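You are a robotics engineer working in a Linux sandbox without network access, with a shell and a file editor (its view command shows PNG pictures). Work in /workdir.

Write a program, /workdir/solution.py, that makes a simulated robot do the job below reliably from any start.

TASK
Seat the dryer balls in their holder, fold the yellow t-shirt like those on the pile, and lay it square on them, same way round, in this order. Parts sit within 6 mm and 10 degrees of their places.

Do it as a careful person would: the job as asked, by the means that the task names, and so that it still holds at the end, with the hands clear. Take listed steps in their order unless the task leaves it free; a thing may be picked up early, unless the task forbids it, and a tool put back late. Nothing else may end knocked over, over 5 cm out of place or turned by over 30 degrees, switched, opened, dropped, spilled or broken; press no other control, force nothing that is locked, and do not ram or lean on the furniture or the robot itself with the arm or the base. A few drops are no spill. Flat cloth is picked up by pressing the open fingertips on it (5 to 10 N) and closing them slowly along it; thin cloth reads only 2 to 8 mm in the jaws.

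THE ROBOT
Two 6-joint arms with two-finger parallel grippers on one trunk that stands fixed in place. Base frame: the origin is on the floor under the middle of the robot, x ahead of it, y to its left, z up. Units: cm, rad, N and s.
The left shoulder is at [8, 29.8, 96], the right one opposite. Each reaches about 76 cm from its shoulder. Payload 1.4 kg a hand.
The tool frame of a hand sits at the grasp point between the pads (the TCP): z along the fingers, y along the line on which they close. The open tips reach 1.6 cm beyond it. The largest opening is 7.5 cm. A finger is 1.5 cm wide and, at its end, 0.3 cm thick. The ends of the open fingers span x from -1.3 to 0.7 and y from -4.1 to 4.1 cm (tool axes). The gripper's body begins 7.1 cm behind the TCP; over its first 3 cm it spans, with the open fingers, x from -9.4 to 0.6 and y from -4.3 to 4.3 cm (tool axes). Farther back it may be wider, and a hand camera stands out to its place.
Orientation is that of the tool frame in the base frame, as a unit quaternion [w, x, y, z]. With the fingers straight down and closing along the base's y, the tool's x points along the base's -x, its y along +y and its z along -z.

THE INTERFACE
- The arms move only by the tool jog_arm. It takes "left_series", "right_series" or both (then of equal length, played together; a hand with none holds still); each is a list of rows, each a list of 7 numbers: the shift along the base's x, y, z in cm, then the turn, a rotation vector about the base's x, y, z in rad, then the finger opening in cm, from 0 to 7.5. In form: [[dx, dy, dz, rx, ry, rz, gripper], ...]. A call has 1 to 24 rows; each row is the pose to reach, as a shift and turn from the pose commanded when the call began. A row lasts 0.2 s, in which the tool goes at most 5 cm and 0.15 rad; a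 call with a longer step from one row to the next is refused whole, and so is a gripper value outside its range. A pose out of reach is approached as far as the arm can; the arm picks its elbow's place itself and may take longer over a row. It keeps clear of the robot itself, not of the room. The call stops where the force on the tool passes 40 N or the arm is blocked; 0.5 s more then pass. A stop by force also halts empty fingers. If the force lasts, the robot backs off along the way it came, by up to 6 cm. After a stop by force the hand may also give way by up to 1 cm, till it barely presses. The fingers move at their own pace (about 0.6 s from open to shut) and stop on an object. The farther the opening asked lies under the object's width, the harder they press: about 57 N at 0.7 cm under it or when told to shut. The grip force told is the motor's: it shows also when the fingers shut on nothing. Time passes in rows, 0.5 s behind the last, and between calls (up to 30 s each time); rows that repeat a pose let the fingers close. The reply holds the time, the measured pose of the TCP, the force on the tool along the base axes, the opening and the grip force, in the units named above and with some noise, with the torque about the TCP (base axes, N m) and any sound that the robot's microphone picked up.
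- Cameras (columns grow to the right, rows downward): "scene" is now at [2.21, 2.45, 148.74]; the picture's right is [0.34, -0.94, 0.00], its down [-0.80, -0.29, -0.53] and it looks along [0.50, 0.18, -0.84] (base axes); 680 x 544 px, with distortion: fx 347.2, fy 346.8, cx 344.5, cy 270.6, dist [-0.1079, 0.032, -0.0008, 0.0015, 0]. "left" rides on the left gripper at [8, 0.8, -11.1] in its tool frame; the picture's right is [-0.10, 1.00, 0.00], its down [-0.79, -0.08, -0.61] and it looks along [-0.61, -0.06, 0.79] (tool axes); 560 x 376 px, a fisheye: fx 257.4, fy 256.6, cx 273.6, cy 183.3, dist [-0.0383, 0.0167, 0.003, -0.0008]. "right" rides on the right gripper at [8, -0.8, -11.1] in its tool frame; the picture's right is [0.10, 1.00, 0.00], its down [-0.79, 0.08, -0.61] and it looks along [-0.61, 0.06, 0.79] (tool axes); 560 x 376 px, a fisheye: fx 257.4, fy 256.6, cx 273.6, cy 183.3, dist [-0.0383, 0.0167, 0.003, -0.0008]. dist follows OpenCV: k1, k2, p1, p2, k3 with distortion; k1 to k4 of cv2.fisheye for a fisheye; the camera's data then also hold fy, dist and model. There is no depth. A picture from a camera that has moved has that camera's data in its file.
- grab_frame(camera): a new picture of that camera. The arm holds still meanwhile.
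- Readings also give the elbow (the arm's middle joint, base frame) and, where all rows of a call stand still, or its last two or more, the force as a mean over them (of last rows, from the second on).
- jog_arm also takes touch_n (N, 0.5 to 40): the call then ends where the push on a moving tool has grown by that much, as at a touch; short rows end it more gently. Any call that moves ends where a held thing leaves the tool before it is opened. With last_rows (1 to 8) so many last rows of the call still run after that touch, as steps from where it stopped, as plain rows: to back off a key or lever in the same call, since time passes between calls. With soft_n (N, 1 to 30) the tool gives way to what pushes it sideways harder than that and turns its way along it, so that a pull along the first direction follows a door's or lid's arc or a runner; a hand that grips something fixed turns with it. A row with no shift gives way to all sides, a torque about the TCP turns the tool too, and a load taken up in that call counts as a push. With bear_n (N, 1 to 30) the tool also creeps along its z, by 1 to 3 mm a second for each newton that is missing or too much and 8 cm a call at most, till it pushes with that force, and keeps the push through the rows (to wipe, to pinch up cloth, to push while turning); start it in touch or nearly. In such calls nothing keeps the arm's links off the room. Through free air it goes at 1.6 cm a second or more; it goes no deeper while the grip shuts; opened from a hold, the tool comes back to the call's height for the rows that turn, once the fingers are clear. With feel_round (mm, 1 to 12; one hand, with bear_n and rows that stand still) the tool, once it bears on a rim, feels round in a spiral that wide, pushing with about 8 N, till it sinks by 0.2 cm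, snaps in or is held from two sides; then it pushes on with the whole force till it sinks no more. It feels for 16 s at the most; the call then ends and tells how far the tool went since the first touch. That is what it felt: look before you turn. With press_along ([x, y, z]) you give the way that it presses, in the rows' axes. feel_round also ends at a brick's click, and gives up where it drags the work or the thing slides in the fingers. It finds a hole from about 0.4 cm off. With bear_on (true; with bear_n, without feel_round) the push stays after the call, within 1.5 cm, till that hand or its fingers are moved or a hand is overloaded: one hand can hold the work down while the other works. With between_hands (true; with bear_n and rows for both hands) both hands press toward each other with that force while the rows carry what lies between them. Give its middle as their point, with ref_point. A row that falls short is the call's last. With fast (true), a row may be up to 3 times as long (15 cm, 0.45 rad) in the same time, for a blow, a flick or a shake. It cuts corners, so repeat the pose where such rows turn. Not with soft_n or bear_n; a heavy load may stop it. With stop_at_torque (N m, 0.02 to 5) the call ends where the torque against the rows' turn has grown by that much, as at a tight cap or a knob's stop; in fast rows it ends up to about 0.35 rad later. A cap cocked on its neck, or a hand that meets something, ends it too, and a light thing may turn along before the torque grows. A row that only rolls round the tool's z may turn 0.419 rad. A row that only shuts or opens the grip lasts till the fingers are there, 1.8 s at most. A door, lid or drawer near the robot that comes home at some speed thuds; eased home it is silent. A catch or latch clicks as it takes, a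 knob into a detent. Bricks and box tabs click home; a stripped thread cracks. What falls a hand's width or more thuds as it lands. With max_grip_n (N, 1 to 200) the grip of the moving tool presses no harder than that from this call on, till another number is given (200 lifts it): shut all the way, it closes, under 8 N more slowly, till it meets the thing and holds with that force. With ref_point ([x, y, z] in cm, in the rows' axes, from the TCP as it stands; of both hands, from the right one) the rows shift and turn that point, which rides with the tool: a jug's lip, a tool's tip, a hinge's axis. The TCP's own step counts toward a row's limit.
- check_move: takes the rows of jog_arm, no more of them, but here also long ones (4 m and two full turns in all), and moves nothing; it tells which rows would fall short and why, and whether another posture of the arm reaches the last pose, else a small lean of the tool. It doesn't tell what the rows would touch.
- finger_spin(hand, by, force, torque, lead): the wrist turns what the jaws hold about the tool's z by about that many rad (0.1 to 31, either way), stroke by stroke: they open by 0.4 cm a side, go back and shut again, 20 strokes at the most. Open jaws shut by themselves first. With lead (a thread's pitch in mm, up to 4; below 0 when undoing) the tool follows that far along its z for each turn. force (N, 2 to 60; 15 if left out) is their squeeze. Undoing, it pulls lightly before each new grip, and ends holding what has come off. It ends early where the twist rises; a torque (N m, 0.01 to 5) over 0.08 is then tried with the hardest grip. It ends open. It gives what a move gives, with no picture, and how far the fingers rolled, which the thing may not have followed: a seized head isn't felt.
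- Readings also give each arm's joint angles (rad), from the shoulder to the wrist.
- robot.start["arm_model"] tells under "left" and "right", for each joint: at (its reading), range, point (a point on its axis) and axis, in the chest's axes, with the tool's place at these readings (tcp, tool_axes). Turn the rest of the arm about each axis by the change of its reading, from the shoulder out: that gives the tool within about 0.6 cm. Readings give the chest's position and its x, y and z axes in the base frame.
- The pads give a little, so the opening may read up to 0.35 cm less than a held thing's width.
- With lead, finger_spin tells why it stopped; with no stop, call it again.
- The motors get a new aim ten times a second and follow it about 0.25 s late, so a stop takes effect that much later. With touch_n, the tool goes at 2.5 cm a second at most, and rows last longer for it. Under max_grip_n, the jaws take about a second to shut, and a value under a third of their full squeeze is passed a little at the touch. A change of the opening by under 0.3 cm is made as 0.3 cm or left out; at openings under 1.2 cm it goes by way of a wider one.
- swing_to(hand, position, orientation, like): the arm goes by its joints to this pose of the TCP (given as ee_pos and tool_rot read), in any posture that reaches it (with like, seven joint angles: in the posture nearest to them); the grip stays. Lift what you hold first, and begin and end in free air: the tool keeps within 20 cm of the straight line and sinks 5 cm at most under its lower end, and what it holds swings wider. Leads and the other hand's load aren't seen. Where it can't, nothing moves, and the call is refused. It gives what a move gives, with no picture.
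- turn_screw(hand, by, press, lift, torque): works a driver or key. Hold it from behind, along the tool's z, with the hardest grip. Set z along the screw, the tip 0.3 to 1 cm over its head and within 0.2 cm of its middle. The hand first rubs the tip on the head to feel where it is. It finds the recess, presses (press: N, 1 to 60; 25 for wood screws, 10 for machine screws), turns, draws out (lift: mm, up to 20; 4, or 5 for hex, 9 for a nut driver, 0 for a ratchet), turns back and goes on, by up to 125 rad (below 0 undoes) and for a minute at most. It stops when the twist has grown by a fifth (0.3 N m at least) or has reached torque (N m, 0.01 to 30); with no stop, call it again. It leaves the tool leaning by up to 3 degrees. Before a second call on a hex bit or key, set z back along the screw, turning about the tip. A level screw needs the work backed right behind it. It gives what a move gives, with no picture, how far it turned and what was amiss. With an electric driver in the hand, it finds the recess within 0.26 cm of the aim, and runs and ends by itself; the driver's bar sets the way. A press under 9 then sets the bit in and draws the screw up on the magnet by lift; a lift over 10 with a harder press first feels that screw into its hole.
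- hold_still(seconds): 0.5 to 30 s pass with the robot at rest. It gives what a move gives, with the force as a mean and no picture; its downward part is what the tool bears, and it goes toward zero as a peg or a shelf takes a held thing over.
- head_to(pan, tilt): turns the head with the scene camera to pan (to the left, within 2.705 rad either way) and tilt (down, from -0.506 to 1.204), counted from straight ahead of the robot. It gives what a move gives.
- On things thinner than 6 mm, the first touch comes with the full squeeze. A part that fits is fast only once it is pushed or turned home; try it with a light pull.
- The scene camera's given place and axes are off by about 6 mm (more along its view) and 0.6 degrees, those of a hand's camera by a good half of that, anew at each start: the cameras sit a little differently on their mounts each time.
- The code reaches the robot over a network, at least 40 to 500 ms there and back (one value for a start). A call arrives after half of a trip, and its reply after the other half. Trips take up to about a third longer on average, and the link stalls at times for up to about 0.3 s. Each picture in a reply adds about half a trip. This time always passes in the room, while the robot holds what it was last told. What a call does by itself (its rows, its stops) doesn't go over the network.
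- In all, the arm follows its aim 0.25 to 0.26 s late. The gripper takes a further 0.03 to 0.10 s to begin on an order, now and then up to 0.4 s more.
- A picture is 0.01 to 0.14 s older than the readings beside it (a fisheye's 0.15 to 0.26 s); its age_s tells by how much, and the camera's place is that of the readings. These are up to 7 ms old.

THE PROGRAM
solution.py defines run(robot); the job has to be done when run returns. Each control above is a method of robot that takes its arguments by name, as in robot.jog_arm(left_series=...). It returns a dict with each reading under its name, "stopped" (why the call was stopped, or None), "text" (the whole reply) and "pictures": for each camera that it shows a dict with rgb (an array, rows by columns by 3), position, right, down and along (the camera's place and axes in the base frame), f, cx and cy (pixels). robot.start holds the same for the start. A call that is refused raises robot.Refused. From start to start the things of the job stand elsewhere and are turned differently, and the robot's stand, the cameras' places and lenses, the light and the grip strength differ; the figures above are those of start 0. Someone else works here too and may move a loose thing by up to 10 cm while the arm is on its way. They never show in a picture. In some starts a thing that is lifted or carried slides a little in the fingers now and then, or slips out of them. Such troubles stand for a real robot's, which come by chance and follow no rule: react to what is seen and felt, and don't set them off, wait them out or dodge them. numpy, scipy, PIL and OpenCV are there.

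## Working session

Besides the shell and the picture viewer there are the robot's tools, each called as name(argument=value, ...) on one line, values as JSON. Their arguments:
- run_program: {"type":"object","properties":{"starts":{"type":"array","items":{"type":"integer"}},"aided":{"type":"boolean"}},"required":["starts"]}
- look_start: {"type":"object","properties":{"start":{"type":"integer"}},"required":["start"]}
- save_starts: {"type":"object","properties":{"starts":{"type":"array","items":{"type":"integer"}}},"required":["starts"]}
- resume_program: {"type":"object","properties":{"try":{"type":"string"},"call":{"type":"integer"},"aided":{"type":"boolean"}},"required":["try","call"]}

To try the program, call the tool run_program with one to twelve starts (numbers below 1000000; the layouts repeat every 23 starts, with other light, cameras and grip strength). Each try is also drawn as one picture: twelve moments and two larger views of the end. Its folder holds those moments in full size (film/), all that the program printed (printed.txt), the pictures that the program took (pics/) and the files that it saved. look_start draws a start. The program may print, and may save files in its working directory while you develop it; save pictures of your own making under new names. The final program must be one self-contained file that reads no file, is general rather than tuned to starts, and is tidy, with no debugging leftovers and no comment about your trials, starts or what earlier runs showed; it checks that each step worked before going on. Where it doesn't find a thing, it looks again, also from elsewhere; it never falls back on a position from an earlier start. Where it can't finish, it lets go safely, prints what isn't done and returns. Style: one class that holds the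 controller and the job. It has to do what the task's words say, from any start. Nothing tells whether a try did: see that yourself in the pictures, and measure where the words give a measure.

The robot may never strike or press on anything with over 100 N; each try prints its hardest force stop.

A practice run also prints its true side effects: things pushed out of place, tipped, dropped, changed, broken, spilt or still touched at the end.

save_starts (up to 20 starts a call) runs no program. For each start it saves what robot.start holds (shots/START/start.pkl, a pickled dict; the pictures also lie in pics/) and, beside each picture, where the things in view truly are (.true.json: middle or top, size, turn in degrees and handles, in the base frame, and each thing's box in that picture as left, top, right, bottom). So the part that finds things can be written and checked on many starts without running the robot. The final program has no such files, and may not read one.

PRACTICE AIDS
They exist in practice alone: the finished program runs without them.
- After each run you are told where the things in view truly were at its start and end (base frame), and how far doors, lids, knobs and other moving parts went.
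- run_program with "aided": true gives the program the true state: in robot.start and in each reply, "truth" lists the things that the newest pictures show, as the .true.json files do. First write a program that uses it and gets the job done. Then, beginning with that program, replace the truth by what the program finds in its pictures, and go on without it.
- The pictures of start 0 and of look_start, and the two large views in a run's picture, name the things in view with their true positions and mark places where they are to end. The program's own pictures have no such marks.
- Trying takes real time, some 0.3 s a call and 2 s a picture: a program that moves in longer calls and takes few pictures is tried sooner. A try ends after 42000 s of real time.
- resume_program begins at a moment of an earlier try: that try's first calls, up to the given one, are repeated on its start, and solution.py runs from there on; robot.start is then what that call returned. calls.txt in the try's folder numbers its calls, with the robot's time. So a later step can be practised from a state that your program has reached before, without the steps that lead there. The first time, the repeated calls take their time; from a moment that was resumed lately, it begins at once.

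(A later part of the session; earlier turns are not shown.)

View /tmp/a.png

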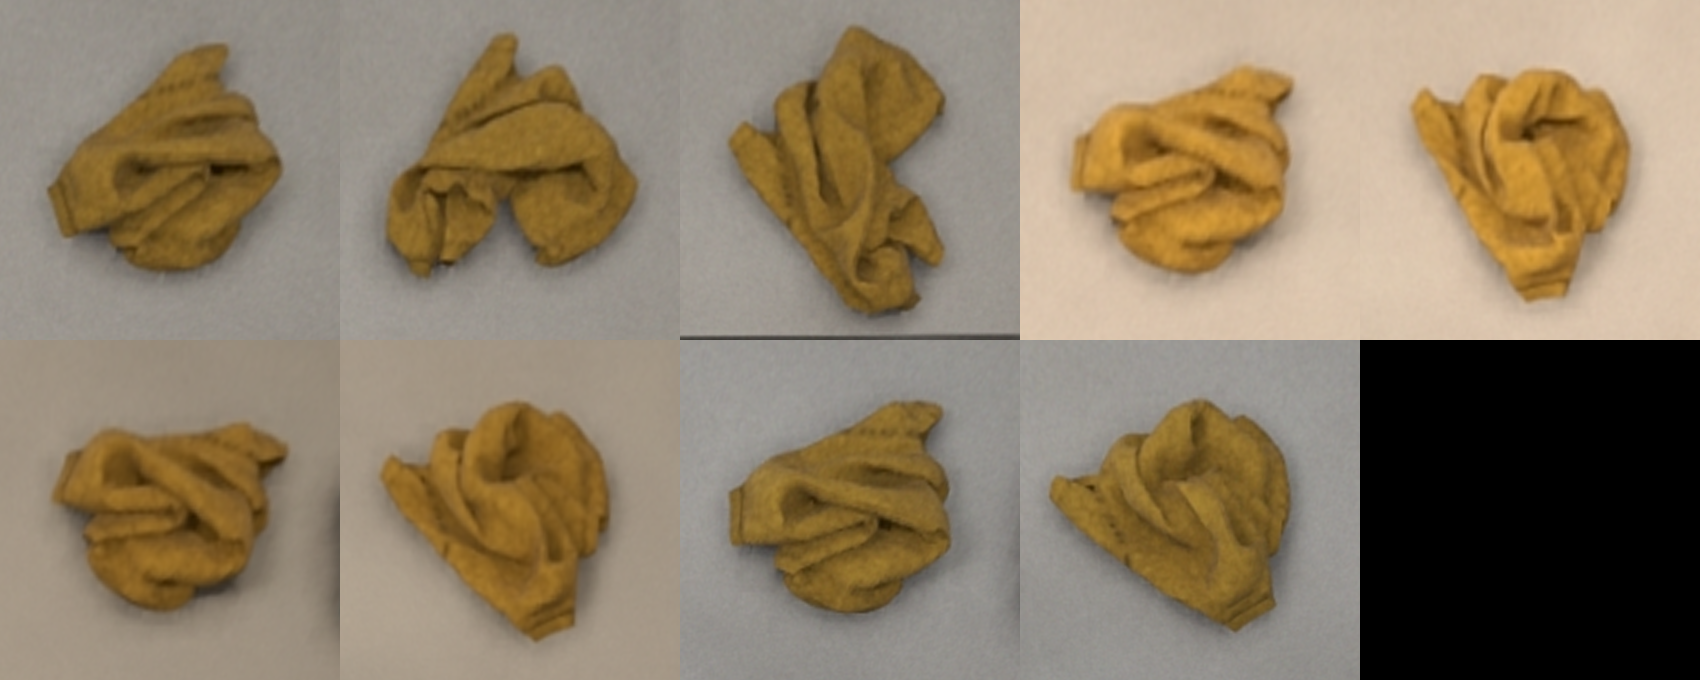

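```bash
cd /workdir; wc -l src/*.py; cat src/a_head.py; cat src/b_move.py
```

```text
  275 src/a_head.py
  332 src/b_move.py
  337 src/c_see.py
  541 src/d_job.py
 1485 total
"""Seat the dryer balls, fold the yellow t-shirt and lay it on the pile.

Lengths are in cm and angles in degrees. Things are located with the scene camera; just before a
hand takes or sets down something, its own camera tells how far its readings are off at that place.
A hand's position is that of the middle of its fingertips.
"""
import itertools
from types import SimpleNamespace
import os, time, builtins  #DBG

import cv2
import numpy as np
from scipy import ndimage
from scipy.spatial import cKDTree
from scipy.spatial.transform import Rotation as Rot

HANDS = ('left', 'right')
SIDE = {'left': 1, 'right': -1}
OTHER = {'left': 'right', 'right': 'left'}
UP = np.array([0., 0., 1.])
TIP = np.array([-0.3, 0., 1.6])  # middle of the fingertips, tool axes
DOWN = Rot.from_matrix(np.diag([-1., 1., -1.]))
# Outer corners of the gripper's body and of its camera, from the fingertips.
BULK = np.array([[10, 0, -11.5], [-9.1, 4.3, -8.7], [-9.1, -4.3, -8.7], [0.9, 4.3, -8.7], [0.9, -4.3, -8.7]])
# Spheres round a hand that must keep off the trunk's upper corner and the upper arm.
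HAND_SPHERES = np.array([[-2.8, 0, -3], [8.5, 0, -13.4], [-4.4, 0, -8.1]])
HAND_RADII, TRUNK_CORNER, UPPER_ARM = (7.9, 4.2, 9.5), (14.3, 41, 84.3), (10.3, 30)
# Radii round the points that posture gives along an arm, which must keep off the other arm's.
ARM_RADII = np.array([8.2, 5.9, 4.8, 5.6, 4, 6.8, 5, 1.5, 3.9])
JOINT_RANGES = np.array([[-2.58, 3.01], [-1.53, 2.05], [0.035, 3.05],
                         [-1.535, 1.535], [0.035, 3.10], [-2.059, 2.059]])
HEAD_TILT = 0.95
# How far below a touch to aim for a press of some 6 N, by the distance from the shoulder.
PRESS_DEPTH = ((32, 46, 58, 63), (1.0, 1.5, 2.6, 3.1))
DROOP = ((46, 62), (0.3, 1.2))  # how far the fingertips hang below their reading, likewise

TABLE, TABLE_DEPTH = 74.0, 52.0
BALL_RADIUS, BALL_Z, SEATED_Z = 2.42, TABLE + 2.35, TABLE + 2.9
HOLDER_HALF, HOLDER_TOP = (10.0, 3.6), TABLE + 2.1
CUPS, CUP_RADIUS = np.array([[-6.4, 0], [0, 0], [6.4, 0]]), 2.55
BALL_GRIP, BALL_TO_TIP = 4.0, np.array([0, 0, 0.9])
PILE_TOP = TABLE + 4.1
# Half the outline of a folded shirt, from the collar round to the fold.
FOLDED_OUTLINE = [(8.9, 0), (9.3, 4.4), (8.3, 6), (7.2, 8), (5.8, 8.7), (2, 8.6), (-3, 8.2),
                  (-7.8, 8.2), (-8.8, 6.8), (-9.4, 3), (-9.6, 0)]
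# A spread shirt's outline without the sleeve: along the hem and one side, and from shoulder to neck.
BODY_OUTLINE = [(0, -7), (0, 13.5), (20, 14)], [(32.5, 13), (37.3, 5), (36.3, 2), (36.3, -2), (37.3, -5)]
SHIRT_WIDTH, SHIRT_LENGTH, SHIRT_AREA = 28.0, 37.5, 1095.0
FOLD_LINE = 7.8  # from the shirt's middle to a side's fold
DRAWBAR = 11.0  # from the hand to where a half-lifted folded shirt drags
np.set_printoptions(precision=1, suppress=True, linewidth=170)  #DBG
_log = open('log.txt', 'a') if '_start' in os.getcwd() else None  #DBG
START = int(os.getcwd().split('_start')[1]) if '_start' in os.getcwd() else 0  #DBG
def note(*a): builtins.print(*[round(float(x), 2) if isinstance(x, (float, np.floating)) else x for x in a], file=_log, flush=True)  #DBG


def vec(*values):
    return np.array(values, float)


def at(point, z):
    return vec(point[0], point[1], z)


def level(points, z):
    """Points of the plane, raised to the height z."""
    return np.concatenate([points, np.broadcast_to(z, points.shape[:-1])[..., None]], -1)


def norm(v):
    return np.linalg.norm(v, axis=-1)


def unit(v):
    return v / np.maximum(norm(v), 1e-9)[..., None]


def perp(u):
    return vec(-u[1], u[0])


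def heading(u):
    return np.degrees(np.arctan2(u[1], u[0]))


def toward(angle):
    return vec(np.cos(np.radians(angle)), np.sin(np.radians(angle)))


def wrap(angle):
    return (angle + 180) % 360 - 180


def grid(half, step):
    """Offsets that fill a square, one a row."""
    line = np.arange(-half, half + step / 2, step)
    return np.stack(np.meshgrid(line, line), -1).reshape(-1, 2)


def placed(points, centre, yaw):
    """Points given along and across a thing, in the base frame."""
    u = toward(yaw)
    return centre + np.asarray(points, float) @ np.array([u, perp(u)])


def along_line(corners):
    """Points about 1 cm apart along a line of corners, and the direction of the line at each."""
    points, directions = [], []
    for a, b in zip(np.array(corners, float), np.array(corners[1:], float)):
        count = int(np.ceil(norm(b - a)))
        points += [a + (b - a) * (k + 0.5) / count for k in range(count)]
        directions += [unit(b - a)] * count
    return np.array(points), np.array(directions)


def arc(start, end, height, angles):
    """Places between start and end, with their heights, on a bow that is flatter than a circle."""
    middle, radius = (start + end) / 2, (start - end) / 2
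    return [(middle + radius * toward(t)[0], 0.8 + height * abs(radius) * toward(t)[1]) for t in angles]


def about_z(angle):
    return Rot.from_euler('z', angle, degrees=True)


def leaning(tilt, direction):
    """The turn that swings a hanging tool's tips out in the given direction."""
    return Rot.from_rotvec(at(-perp(toward(direction)), 0) * np.radians(tilt))


def orient(yaw, tilt=0.0):
    """Fingers down, closing across the direction yaw and tilted out along it."""
    return leaning(tilt, yaw) * about_z(yaw) * DOWN


def tilt_of(rot):
    return np.degrees(np.arccos(np.clip(-rot.apply(UP)[2], -1, 1)))


def shoulder(hand):
    return vec(6, 30 * SIDE[hand], 96)


def azimuth(hand, point):
    return heading(point[:2] - shoulder(hand)[:2])


def distance(hand, points):
    return norm(points[..., :2] - shoulder(hand)[:2])


def posture(hand, tip, rot):
    """The arm's margin to its limits (below zero: out of reach) and points along its body."""
    upper, fore = 26.4, 25.224
    axes, side, origin = rot.as_matrix(), SIDE[hand], shoulder(hand)
    wrist = tip - axes @ (TIP + vec(4.4, 0, 16.63)) - origin
    out = unit(at(wrist, 0))
    across, z = at(perp(out), 0), axes[:, 2]
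    pitch = np.arctan2(-z[2], z @ out)
    pitch += 2 * np.pi * (pitch < -2.0)
    radius, height = wrist @ out - 2 - 7.4 * np.cos(pitch), wrist[2] + 7.4 * np.sin(pitch)
    span = np.hypot(radius, height)
    if span > upper + fore - 0.05:
        return -1, None
    bend = np.arccos(np.clip((span ** 2 - upper ** 2 - fore ** 2) / (2 * upper * fore), -1, 1))
    lift = np.arctan2(radius, height) - np.arctan2(fore * np.sin(bend), upper + fore * np.cos(bend))
    zero = np.cross(across, UP * np.sin(pitch) - out * np.cos(pitch))
    joints = vec(-side * np.arctan2(out[1], out[0]), lift, bend + 0.2402,
                 pitch - lift - bend - 0.2402 + np.pi / 2,
                 np.pi / 2 + side * np.arcsin(np.clip(z @ across, -1, 1)),
                 -side * np.arctan2(np.cross(zero, -axes[:, 0]) @ z, -zero @ axes[:, 0]))
    margin = min(np.min(joints - JOINT_RANGES[:, 0]), np.min(JOINT_RANGES[:, 1] - joints),
                 (upper + fore - span) / 25)
    elbow = origin + out * (2 + upper * np.sin(lift)) + UP * upper * np.cos(lift)
    forearm = origin + out * (2 + radius) + UP * height - elbow
    body = [elbow + forearm * k for k in (0, 0.25, 0.5, 0.75, 1)]
    body += [tip + axes @ k for k in ([-4.5, 0, -17.5], [-3, 0, -10], [8, 0, -12], [0, 0, -3])]
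    return margin, np.array(body)


def trunk_gap(tip, rot):
    """How far a hand stays from the robot's trunk and upper arms."""
    centres = abs(tip + rot.apply(HAND_SPHERES))
    gaps = np.minimum(norm(np.maximum(centres - TRUNK_CORNER, 0)), norm(centres[:, :2] - UPPER_ARM))
    return np.min(gaps - HAND_RADII)


def within_reach(hand, tip, rot):
    """The orientation, tilted away from the shoulder as little as reach needs; else None."""
    best, found = 0.03, None
    for tilt in range(0, 110, 3):
        tilted = leaning(tilt, azimuth(hand, tip)) * rot
        margin = posture(hand, tip, tilted)[0]
        if margin > 0.1:
            return tilted
        if margin > best + 0.004:
            best, found = margin, tilted
    return found


def towing_path(start, first, goal, last, allowed):
    """Points and headings for a hand that tows a thing, turning it from heading first to last.

    The thing's tail follows a curve, as wide as the points that are allowed to the hand permit.
    """
    t = np.linspace(0, 1, 400)[:, None]
    begin, end = start - DRAWBAR * toward(first), goal - DRAWBAR * toward(last)
    for bend in np.array([0.4, 0.32, 0.24, 0.17, 0.1, 0.05]) * norm(end - begin):
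        tail = ((1 - t) ** 3 * begin + 3 * t * (1 - t) ** 2 * (begin + 0.2 * norm(end - begin) * toward(first))
                + 3 * t * t * (1 - t) * (end - bend * toward(last)) + t ** 3 * end)
        ahead = unit(np.gradient(tail, axis=0))
        points = tail + DRAWBAR * ahead
        if allowed(points).all():
            break
    gone = np.r_[0, np.cumsum(norm(np.diff(points, axis=0)))]
    picks = np.searchsorted(gone, np.linspace(0, gone[-1] - 1e-6, 11))
    note('  tow bend', bend, 'ok', allowed(points).all(), 'len', gone[-1], 'max x', points[:, 0].max(), 'r', distance('right', points).max())  #DBG
    return points[picks], heading(ahead[picks].T), gone[picks]


def project(picture, points):
    """Pixel positions of points in the base frame."""
    rays = np.asarray(points, float) - picture['position']
    x, y, z = (rays @ picture[axis] for axis in ('right', 'down', 'along'))
    k = picture['dist']
    if picture['model'] == 'fisheye':
        radius = np.maximum(np.hypot(x, y), 1e-9)
        angle = np.arctan2(radius, z)
        scale = angle * np.polyval([k[3], k[2], k[1], k[0], 1], angle ** 2) / radius
        u, v = x * scale, y * scale
    else:
        x, y = x / np.maximum(z, 1e-3), y / np.maximum(z, 1e-3)
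        r2 = x * x + y * y
        scale = np.polyval([k[4], k[1], k[0], 1], r2)
        u = x * scale + 2 * k[2] * x * y + k[3] * (r2 + 2 * x * x)
        v = y * scale + k[2] * (r2 + 2 * y * y) + 2 * k[3] * x * y
    return np.stack([u * picture['f'] + picture['cx'], v * picture['fy'] + picture['cy']], -1)


def sample(picture, layer, points):
    """What a layer of the picture holds where the points appear; NaN outside the picture."""
    pixels = project(picture, points)
    flat = pixels.reshape(-1, 2).astype(np.float32)
    padded = np.resize(flat, (len(flat) // 1000 + 1, 1000, 2))
    values = cv2.remap(picture[layer], padded, None, cv2.INTER_LINEAR, borderValue=(np.nan,) * 4)
    depth = picture[layer].shape[2:]
    return values.reshape(-1, *depth)[:len(flat)].reshape(*pixels.shape[:-1], *depth)


def develop(picture, hidden=None):
    """Adds colour layers, taken relative to the table's grey so that the light drops out."""
    log = np.log(cv2.GaussianBlur(picture['rgb'].astype(np.float32), (0, 0), 0.6) + 6)
    colour = np.dstack([log[..., 0] - log[..., 1], log[..., 1] - log[..., 2], log[..., 1]])
    grey = (abs(colour[..., 0] - 0.05) < 0.2) & (abs(colour[..., 1] - 0.1) < 0.25)
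    if grey.any():
        grey &= colour[..., 2] >= np.percentile(colour[..., 2][grey], 60)
        colour -= np.median(colour[grey], 0)
    red, yellow, _ = np.moveaxis(colour, -1, 0)
    layers = {
        'colour': colour,
        'yellow': (yellow > 0.4) & (red < 0.65 * yellow) & (red > -0.1),
        'wood': np.clip((red - 0.06) / 0.16, 0, 1) * (yellow < 1.5 * red) * (yellow > 0.35 * red),
        'red': np.clip((red - 0.15) / 0.4, 0, 1) * (yellow < 0.4 * red)}
    for name, layer in layers.items():
        layers[name] = layer.astype(np.float32)
        if hidden is not None:
            layers[name][hidden] = np.nan
    return {**picture, **layers}


def from_above(picture, layer, low, high, z, step):
    """A layer redrawn as seen from above on the level z, and the place of each of its cells."""
    xy = np.stack(np.meshgrid(np.arange(low[0], high[0], step), np.arange(low[1], high[1], step),
                              indexing='ij'), -1)
    return sample(picture, layer, level(xy, z)), xy

class LaundryJob:
    """The robot's controller and the job it does."""

    def __init__(self, robot):
        self.robot, self.now = robot, robot.start
        self.aim = {hand: (self.tip(hand), self.rot(hand), min(self.opening(hand), 7.5)) for hand in HANDS}
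        self.sag = {hand: np.zeros(3) for hand in HANDS}  # reading less command
        self.shift = {}  # for each hand: reading less place in the scene picture
        self.wide = set()  # hands that rest far out to the side
        self.obstacles = np.empty((0, 3))
        self.scene = self.edge = self.holder = self.pile = self.shirt = self.lane = self.hem = self.front = None
        self.t0 = time.time()  #DBG

    # ------------------------------------------------------------------ moving

    def rot(self, hand):
        return Rot.from_quat(np.roll(self.now[hand + '_tool_rot'], -1))

    def tip(self, hand):
        return self.now[hand + '_ee_pos'] + self.rot(hand).apply(TIP)

    def opening(self, hand):
        return self.now[hand + '_opening']

    def shift_of(self, hand):
        """The hand's known offset from the scene picture, or else the other hand's."""
        return self.shift.get(hand, next(iter(self.shift.values()), np.zeros(2)))

    def learn_shift(self, hand, seen):
        self.shift[hand] = 0.4 * self.shift.get(hand, seen) + 0.6 * seen

    def series(self, poses):
        """The rows of jog_arm for each hand's poses."""
        rows = {hand + '_series': [] for hand in poses}
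        for hand, path in poses.items():
            origin, turn = self.aim[hand][0] - self.aim[hand][1].apply(TIP), np.zeros(3)
            for tip, rot, grip in path:
                short = (rot * self.aim[hand][1].inv()).as_rotvec()
                turn = min(short, short - 2 * np.pi * unit(short), key=lambda way: norm(way - turn))
                rows[hand + '_series'].append(np.r_[tip - rot.apply(TIP) - origin, turn, grip].tolist())
        return rows

    def steps(self, paths, speed):
        """The way points, cut into steps that fit a row and keep the hands in time."""
        poses = {hand: [self.aim[hand]] for hand in paths}
        for stage in zip(*paths.values()):
            legs, count = {}, 1
            for hand, (tip, rot, grip, *pace) in zip(paths, stage):
                start = poses[hand][-1]
                way = np.zeros(3) if tip is None else tip - self.sag[hand] - start[0]
                turn = np.zeros(3) if rot is None else (rot * start[1].inv()).as_rotvec()
                legs[hand] = start, way, turn, start[2] if grip is None else grip
                count = max(count, int(np.ceil(max(norm(way) / min(speed, *pace, 4.7), norm(turn) / 0.14))))
            for hand, (start, way, turn, grip) in legs.items():
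                poses[hand] += [(start[0] + way * k, Rot.from_rotvec(turn * k) * start[1], grip)
                                for k in np.arange(1, count + 1) / count]
        return {hand: path[1:] for hand, path in poses.items()}
< truncated lines 340-366 >
...ip
            if (self.rot(hand) * rot.inv()).magnitude() > 0.1:
                note('  ROT OFF', hand, (self.rot(hand) * rot.inv()).magnitude())  #DBG
                self.aim[hand] = (tip, self.rot(hand), grip)
        return True

    @staticmethod
    def pose(hand, tip, rot, opening=None, *speed):
        """A way point that is tilted further where reach needs it, and clear of the trunk."""
        tilted = within_reach(hand, tip, rot) if posture(hand, tip, rot)[0] < 0.03 else None
        rot = rot if tilted is None else tilted
        return (tip + vec(max(0, 1.3 - trunk_gap(tip, rot)), 0, 0), rot, opening, *speed)

    def travel(self, hand, tip, rot, opening=None, start=None):
        """Way points round the shoulder to a pose in the air, which keep the wrist off its stop."""
        first, last = (vec(azimuth(hand, point), distance(hand, point), point[2],
                           *(about_z(-azimuth(hand, point)) * turned * DOWN.inv()).as_rotvec())
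                       for point, turned, *_ in (start or self.aim[hand], (tip, rot)))
        points = []
        for angle, radius, z, *turn in first + np.outer([1 / 3, 2 / 3], last - first):
            between = at(shoulder(hand)[:2] + max(radius, 24) * toward(angle), max(z, min(max(first[2], last[2]), 90)))
            points.append(self.pose(hand, between, about_z(angle) * Rot.from_rotvec(turn) * DOWN))
        return points + [self.pose(hand, tip, rot, opening)]

    def park(self, *hands):
        """Lifts the hands and takes them out of the scene camera's way; one by one if they meet."""
        for group in [hands] + [[hand] for hand in hands * 2]:
            paths = {}
            for hand in group:
                rest = vec(12, 48 * SIDE[hand], 100) if hand in self.wide else vec(19, 42 * SIDE[hand], 100)
                if norm(self.tip(hand) - rest) > 4:
                    lifted = self.pose(hand, at(self.tip(hand), max(self.tip(hand)[2], 86)), self.aim[hand][1])
                    paths[hand] = [lifted] + self.travel(hand, rest, orient(azimuth(hand, rest), 9), start=lifted)
            if paths:
                if group is not hands: note('  PARK AGAIN', group, self.tip(group[0]))  #DBG
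                self.move(paths)

    def room(self, points):
        """How far the points lie from the holder and the pile."""
        return cKDTree(self.obstacles[:, :2]).query(points)[0]

    def headroom(self, tip, rot):
        """How far the gripper's body and camera stay above the table and what stands on it."""
        corners = tip + rot.apply(BULK)
        near = norm(corners[:, None, :2] - self.obstacles[:, :2]) < 3
        return np.min(corners[:, 2] - np.max(near * self.obstacles[:, 2], axis=1, initial=TABLE))

    def clear_pose(self, hand, tip, rot, *speed):
        """A way point that is in reach, raised where the gripper's bulk needs it."""
        rise = max(0, 1.2 - self.headroom(*self.pose(hand, tip, rot)[:2]))
        return self.pose(hand, tip + rise * UP, rot, None, *speed)

    def stances(self, hand, tips, yaw, turns, span):
        """Ways to hold a hand along the tips, each as cost, orientations and points on the arm.

        tips[1] is where it takes hold; turns tells how the held thing has turned at each tip.
        """
        found = []
        airborne = bool(tips[1][2] > TABLE + 2)
        tilts = (0, 10, 20, 28, 36, 43) + (50,) * airborne
        for swing, tilt in itertools.product(range(-span, span + 1, 15), tilts):
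            first = orient(yaw + swing, tilt)
            if posture(hand, tips[1], first)[0] < 0.04 or trunk_gap(tips[1], first) < 1:
                continue
            rots = [first if k == 1 else within_reach(hand, tip, turn * first)
                    for k, (tip, turn) in enumerate(zip(tips, turns))]
            if all(rot is not None for rot in rots):
                margins, bodies = zip(*(posture(hand, *pose) for pose in zip(tips, rots)))
                low = np.maximum(0, 1.2 - vec(*map(self.headroom, tips, rots)))
                cost = abs(swing) + (0.01 if airborne else 0.04) * tilt ** 2
                cost += 300 * max(0, 0.1 - min(margins)) + 40 * low[1] + 12 * low.max()
                found.append((cost, rots, np.array(bodies)))
        return found

    def choose_stance(self, tips, yaws, turns, span):
        """The best orientations along each hand's tips that are in reach and keep the arms apart."""
        ranked = []
        for choice in itertools.product(*(self.stances(h, tips[h], yaws[h], turns, span) for h in tips)):
            apart = norm(choice[0][2][:, :, None] - choice[-1][2][:, None]) - ARM_RADII[:, None] - ARM_RADII
            gap = apart.min() if len(choice) == 2 else 99
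            ranked.append((sum(stance[0] for stance in choice) + 15 * max(0, 4.5 - gap), gap, choice))
        narrowest = -1
        for cost, gap, choice in sorted(ranked, key=lambda entry: entry[0]):
            if gap < narrowest:
                continue
            rots = {hand: stance[1] for hand, stance in zip(tips, choice)}
            ways = {h: self.travel(h, tips[h][0], rots[h][0])
                    + [self.pose(h, *pose) for pose in zip(tips[h][1:], rots[h][1:])] for h in tips}
            rows = self.series({h: [(*pose[:2], 4) for pose in way] for h, way in ways.items()})
            verdict = self.robot.check_move(**rows)['text']
            if 'short' not in verdict:
                note('  stance', [(round(heading(-r[1].apply([1, 0, 0]))), round(tilt_of(r[1])), round(tilt_of(r[-2]))) for r in rots.values()], 'gap', gap, 'cost', cost)  #DBG
                return rots
            note('   refused, gap', gap, 'cost', cost, verdict[:300])  #DBG
            narrowest = gap + 0.5 if len(choice) == 2 else 0
        note('  NO STANCE', [t[1] for t in tips.values()])  #DBG
        return None

    # ------------------------------------------------------------------ handling cloth

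    def plan(self, routes, yaws, turns, span):
        """Each hand's tips and orientations along its route, with a pose in the air at either end."""
        tips = {hand: np.array([route[0] + 8 * UP, *route, route[-1] + 7 * UP]) + at(self.shift_of(hand), 0)
                for hand, route in routes.items()}
        for hand, path in tips.items():
            path[:, 2] += np.interp(distance(hand, path), *DROOP)
        turns = turns or [Rot.identity()] * len(routes[next(iter(routes))])
        return tips, self.choose_stance(tips, yaws, [turns[0], *turns, turns[-1]], span)

    def touch_down(self, hands, tips, rots, width):
        """Takes the open hands to their first spots and down, until each lags behind: it touches.

        Returns where they were sent last, or None if they did not get there.
        """
        self.move({hand: self.travel(hand, tips[hand][0], rots[hand][0], width)
                   + [(tips[hand][1] + 3 * UP, rots[hand][1], width, 3.5)]
                   for hand in hands})
        if max(norm(self.tip(hand) - tips[hand][1] - 3 * UP) for hand in hands) > 4:
            note('  NOT THERE', [self.tip(h) for h in hands])  #DBG
            return None
        targets = {hand: tips[hand][1] + (0.012 * tilt_of(rots[hand][1]) - 0.9) * UP for hand in hands}
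        self.move({hand: [(target + 1.4 * UP, None, None, 1.5), (target, None, None, 0.7)]
                   for hand, target in targets.items()}, free=False)
        for _ in range(4):
            hovering = [hand for hand in targets if self.tip(hand)[2] - targets[hand][2] < 0.5]
            if not hovering:
                break
            targets.update({hand: targets[hand] - 0.8 * UP for hand in hovering})
            self.move({hand: [(targets[hand], None, None, 0.7)] for hand in hovering}, free=False)
        return targets

    def slide(self, spots, yaws, way):
        """Presses the open fingertips on the cloth at the spots, and slides it over the table."""
        tips, rots = self.plan({hand: [at(spot, TABLE), at(spot + way, TABLE)] for hand, spot in spots.items()},
                               yaws, None, 30)
        note('SLIDE', spots, way)  #DBG
        if rots and self.touch_down(spots, tips, rots, 4):
            note('  touched', [(self.tip(h), self.now[h + '_contact_force']) for h in spots])  #DBG
            paths, goals, aims = {}, {hand: self.tip(hand) + at(way, 0) for hand in spots}, {}
            for hand, goal in goals.items():
                first, last = 0.7 * np.interp(distance(hand, tips[hand][1:3]), *PRESS_DEPTH)
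                aims[hand] = goal - last * UP
                paths[hand] = [(self.tip(hand) - first * UP, None, None, 0.7), (aims[hand], rots[hand][2], None, 1.2)]
            for _ in range(3):
                self.move(paths, free=False)
                lags = {hand: at(goal - self.tip(hand), 0) for hand, goal in goals.items()}
                note('  slid', lags, [(self.now[h + '_contact_force'], round(self.tip(h)[2], 1)) for h in spots])  #DBG
                if max(map(norm, lags.values())) < 0.6:
                    break
                aims = {hand: aims[hand] + np.clip(lags[hand], -2, 2) for hand in spots}
                paths = {hand: [(aim, None, None, 1.2)] for hand, aim in aims.items()}
            self.move({hand: [(goal + 0.3 * UP, None, None, 1), (goal + 2 * UP, None, None, 1.5),
                              (goal + 7 * UP, rots[hand][3], None)] for hand, goal in goals.items()})
        self.park(*spots)

    def pinch(self, spots, tips, rots, width, firmer=0.0):
        """Presses the open fingertips on the cloth at the spots and closes them along it.

        Returns by how much each hand had to be moved from its planned tip to get there.
        """
        targets = self.touch_down(spots, tips, rots, width)
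        if targets is None:
            return {}
        paths, offsets = {}, {}
        for hand, spot in spots.items():
            seen, tilt = self.seen_shift(hand), tilt_of(rots[hand][1])
            if seen is not None and tilt < 15:
                self.learn_shift(hand, seen)
            shift, out = self.shift_of(hand), unit(rots[hand][1].apply(UP)[:2])
            if seen is not None:  # the lower the camera is, the less it tells of distance
                shift = seen - np.interp(tilt, (25, 40), (0, 1)) * ((seen - shift) @ out) * out
            goal = spot[:2] + shift + 0.6 * min(1, tilt / 20) * out
            offsets[hand] = at(goal - tips[hand][1][:2], 0.6 * np.clip(self.tip(hand)[2] - tips[hand][1][2], -1, 1))
            skid = 0.015 * tilt * toward(azimuth(hand, goal))
            touch = at(targets[hand][:2] + goal - skid - self.tip(hand)[:2], self.tip(hand)[2])
            note('  touch', hand, self.tip(hand), 'target', targets[hand], 'goal', goal, self.now[hand + '_contact_force'])  #DBG
            pressed = touch - (np.interp(distance(hand, goal), *PRESS_DEPTH) + firmer) * UP
            paths[hand] = [(at(targets[hand], touch[2] + 1.2), None, None), (touch + 1.2 * UP, None, None, 1),
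                           (touch + 0.4 * UP, None, None), (pressed + 0.3 * UP, None, None, 0.8)]
            closing = [*np.arange(width - 0.8, 1.2, -0.8), 0, 0, 0]
            paths[hand] += [(pressed - 0.2 * (k % 2) * UP, None, gap) for k, gap in enumerate(closing)]
        self.move(paths, free=False)
        for hand in spots: note('  closed', hand, self.now['t'], self.tip(hand), self.now[hand + '_contact_force'], self.opening(hand))  #DBG
        return offsets

    def holds_cloth(self, hands):
        return all(self.aim[hand][2] == 0 and 0.08 < self.opening(hand) < 2.5 for hand in hands)

    def rolled(self, rot, spot, angle):
        """The orientation rolled so that the outer finger stands lower, and no edge slips under it."""
        closing = unit(rot.apply((0, 1, 0))[:2])
        inward = max(closing, -closing, key=lambda way: self.depth_in_shirt(spot + 1.5 * way[None])[0])
        return leaning(angle, heading(inward)) * rot

    def take_hold(self, spots, tips, rots, width, roll=0):
        """Pinches the cloth at the spots; deeper in it, firmer and more rolled where that fails.

        Returns each hand's poses along the rest of its tips, or None if the cloth was not caught.
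        """
        offsets, missed = {}, spots
        for again in (0, 1):
            grips = {hand: (rots[hand][0], self.rolled(rots[hand][1], spot, roll + 6 * again))
                     for hand, spot in missed.items()}
            offsets.update(self.pinch(missed, tips, grips, width, 0.5 * again))
            missed = {hand: self.inside(spot, self.depth_in_shirt(spot[None])[0] + 0.6)
                      for hand, spot in spots.items() if not self.holds_cloth([hand])}
            if not missed:
                return {hand: list(zip(tips[hand][2:-1] + offsets[hand], rots[hand][2:-1])) for hand in spots}
            if again or not offsets:
                break
            self.move({hand: [(self.tip(hand) + 3 * UP, None, None, 1.5)] for hand in missed})
        self.release(spots)
        return None

    def grasp(self, routes, yaws, turns=None, width=3.5, span=30, roll=0):
        """Takes hold of the cloth at the start of each hand's route; returns what take_hold does."""
        tips, rots = self.plan(routes, yaws, turns, span)
        spots = {hand: route[0][:2] for hand, route in routes.items()}
        return rots and self.take_hold(spots, tips, rots, width, roll)

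    def draw(self, poses, first, last, speed, offset=(0, 0)):
        """Takes the cloth through a slice of the poses, moved by the offset; tells if it is still held."""
        paths = {hand: [self.clear_pose(hand, tip + at(offset, 0), rot) for tip, rot in path[first:last]]
                 for hand, path in poses.items()}
        for path in paths.values() if last is None else ():
            path[-1] += (0.7 * speed,)
        held = self.move(paths, speed, free=False) and self.holds_cloth(poses)
        note('  drawn', held, self.now['t'], [(self.tip(h), self.opening(h), self.now[h + '_contact_force']) for h in poses])  #DBG
        return held

    def release(self, hands, away=(0, 0), apart=0.0, brush=False):
        """Lets go of the cloth and parks the hands, which first move that way and apart.

        With brush they do so before they rise, and so unroll the end that they held.
        """
        paths = {}
        for hand in hands:
            tip, rot = self.aim[hand][0] + self.sag[hand], self.aim[hand][1]
            tip[2] = max(tip[2], self.tip(hand)[2] - 0.2)
            aside = vec(away[0], away[1] + SIDE[hand] * apart, 0)
            if brush:
                paths[hand] = [(tip, None, 2.0)] * 3 + [self.clear_pose(hand, tip + aside, rot, 1.5)]
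            else:
                paths[hand] = [(tip + 0.2 * k * UP, None, 3.0) for k in (1, 2, 3)]
            paths[hand] += [self.clear_pose(hand, tip + rise * UP + aside, rot, pace)
                            for rise, pace in ((2, 2), (7, 3.5))]
        self.move(paths)
        self.park(*hands)
```

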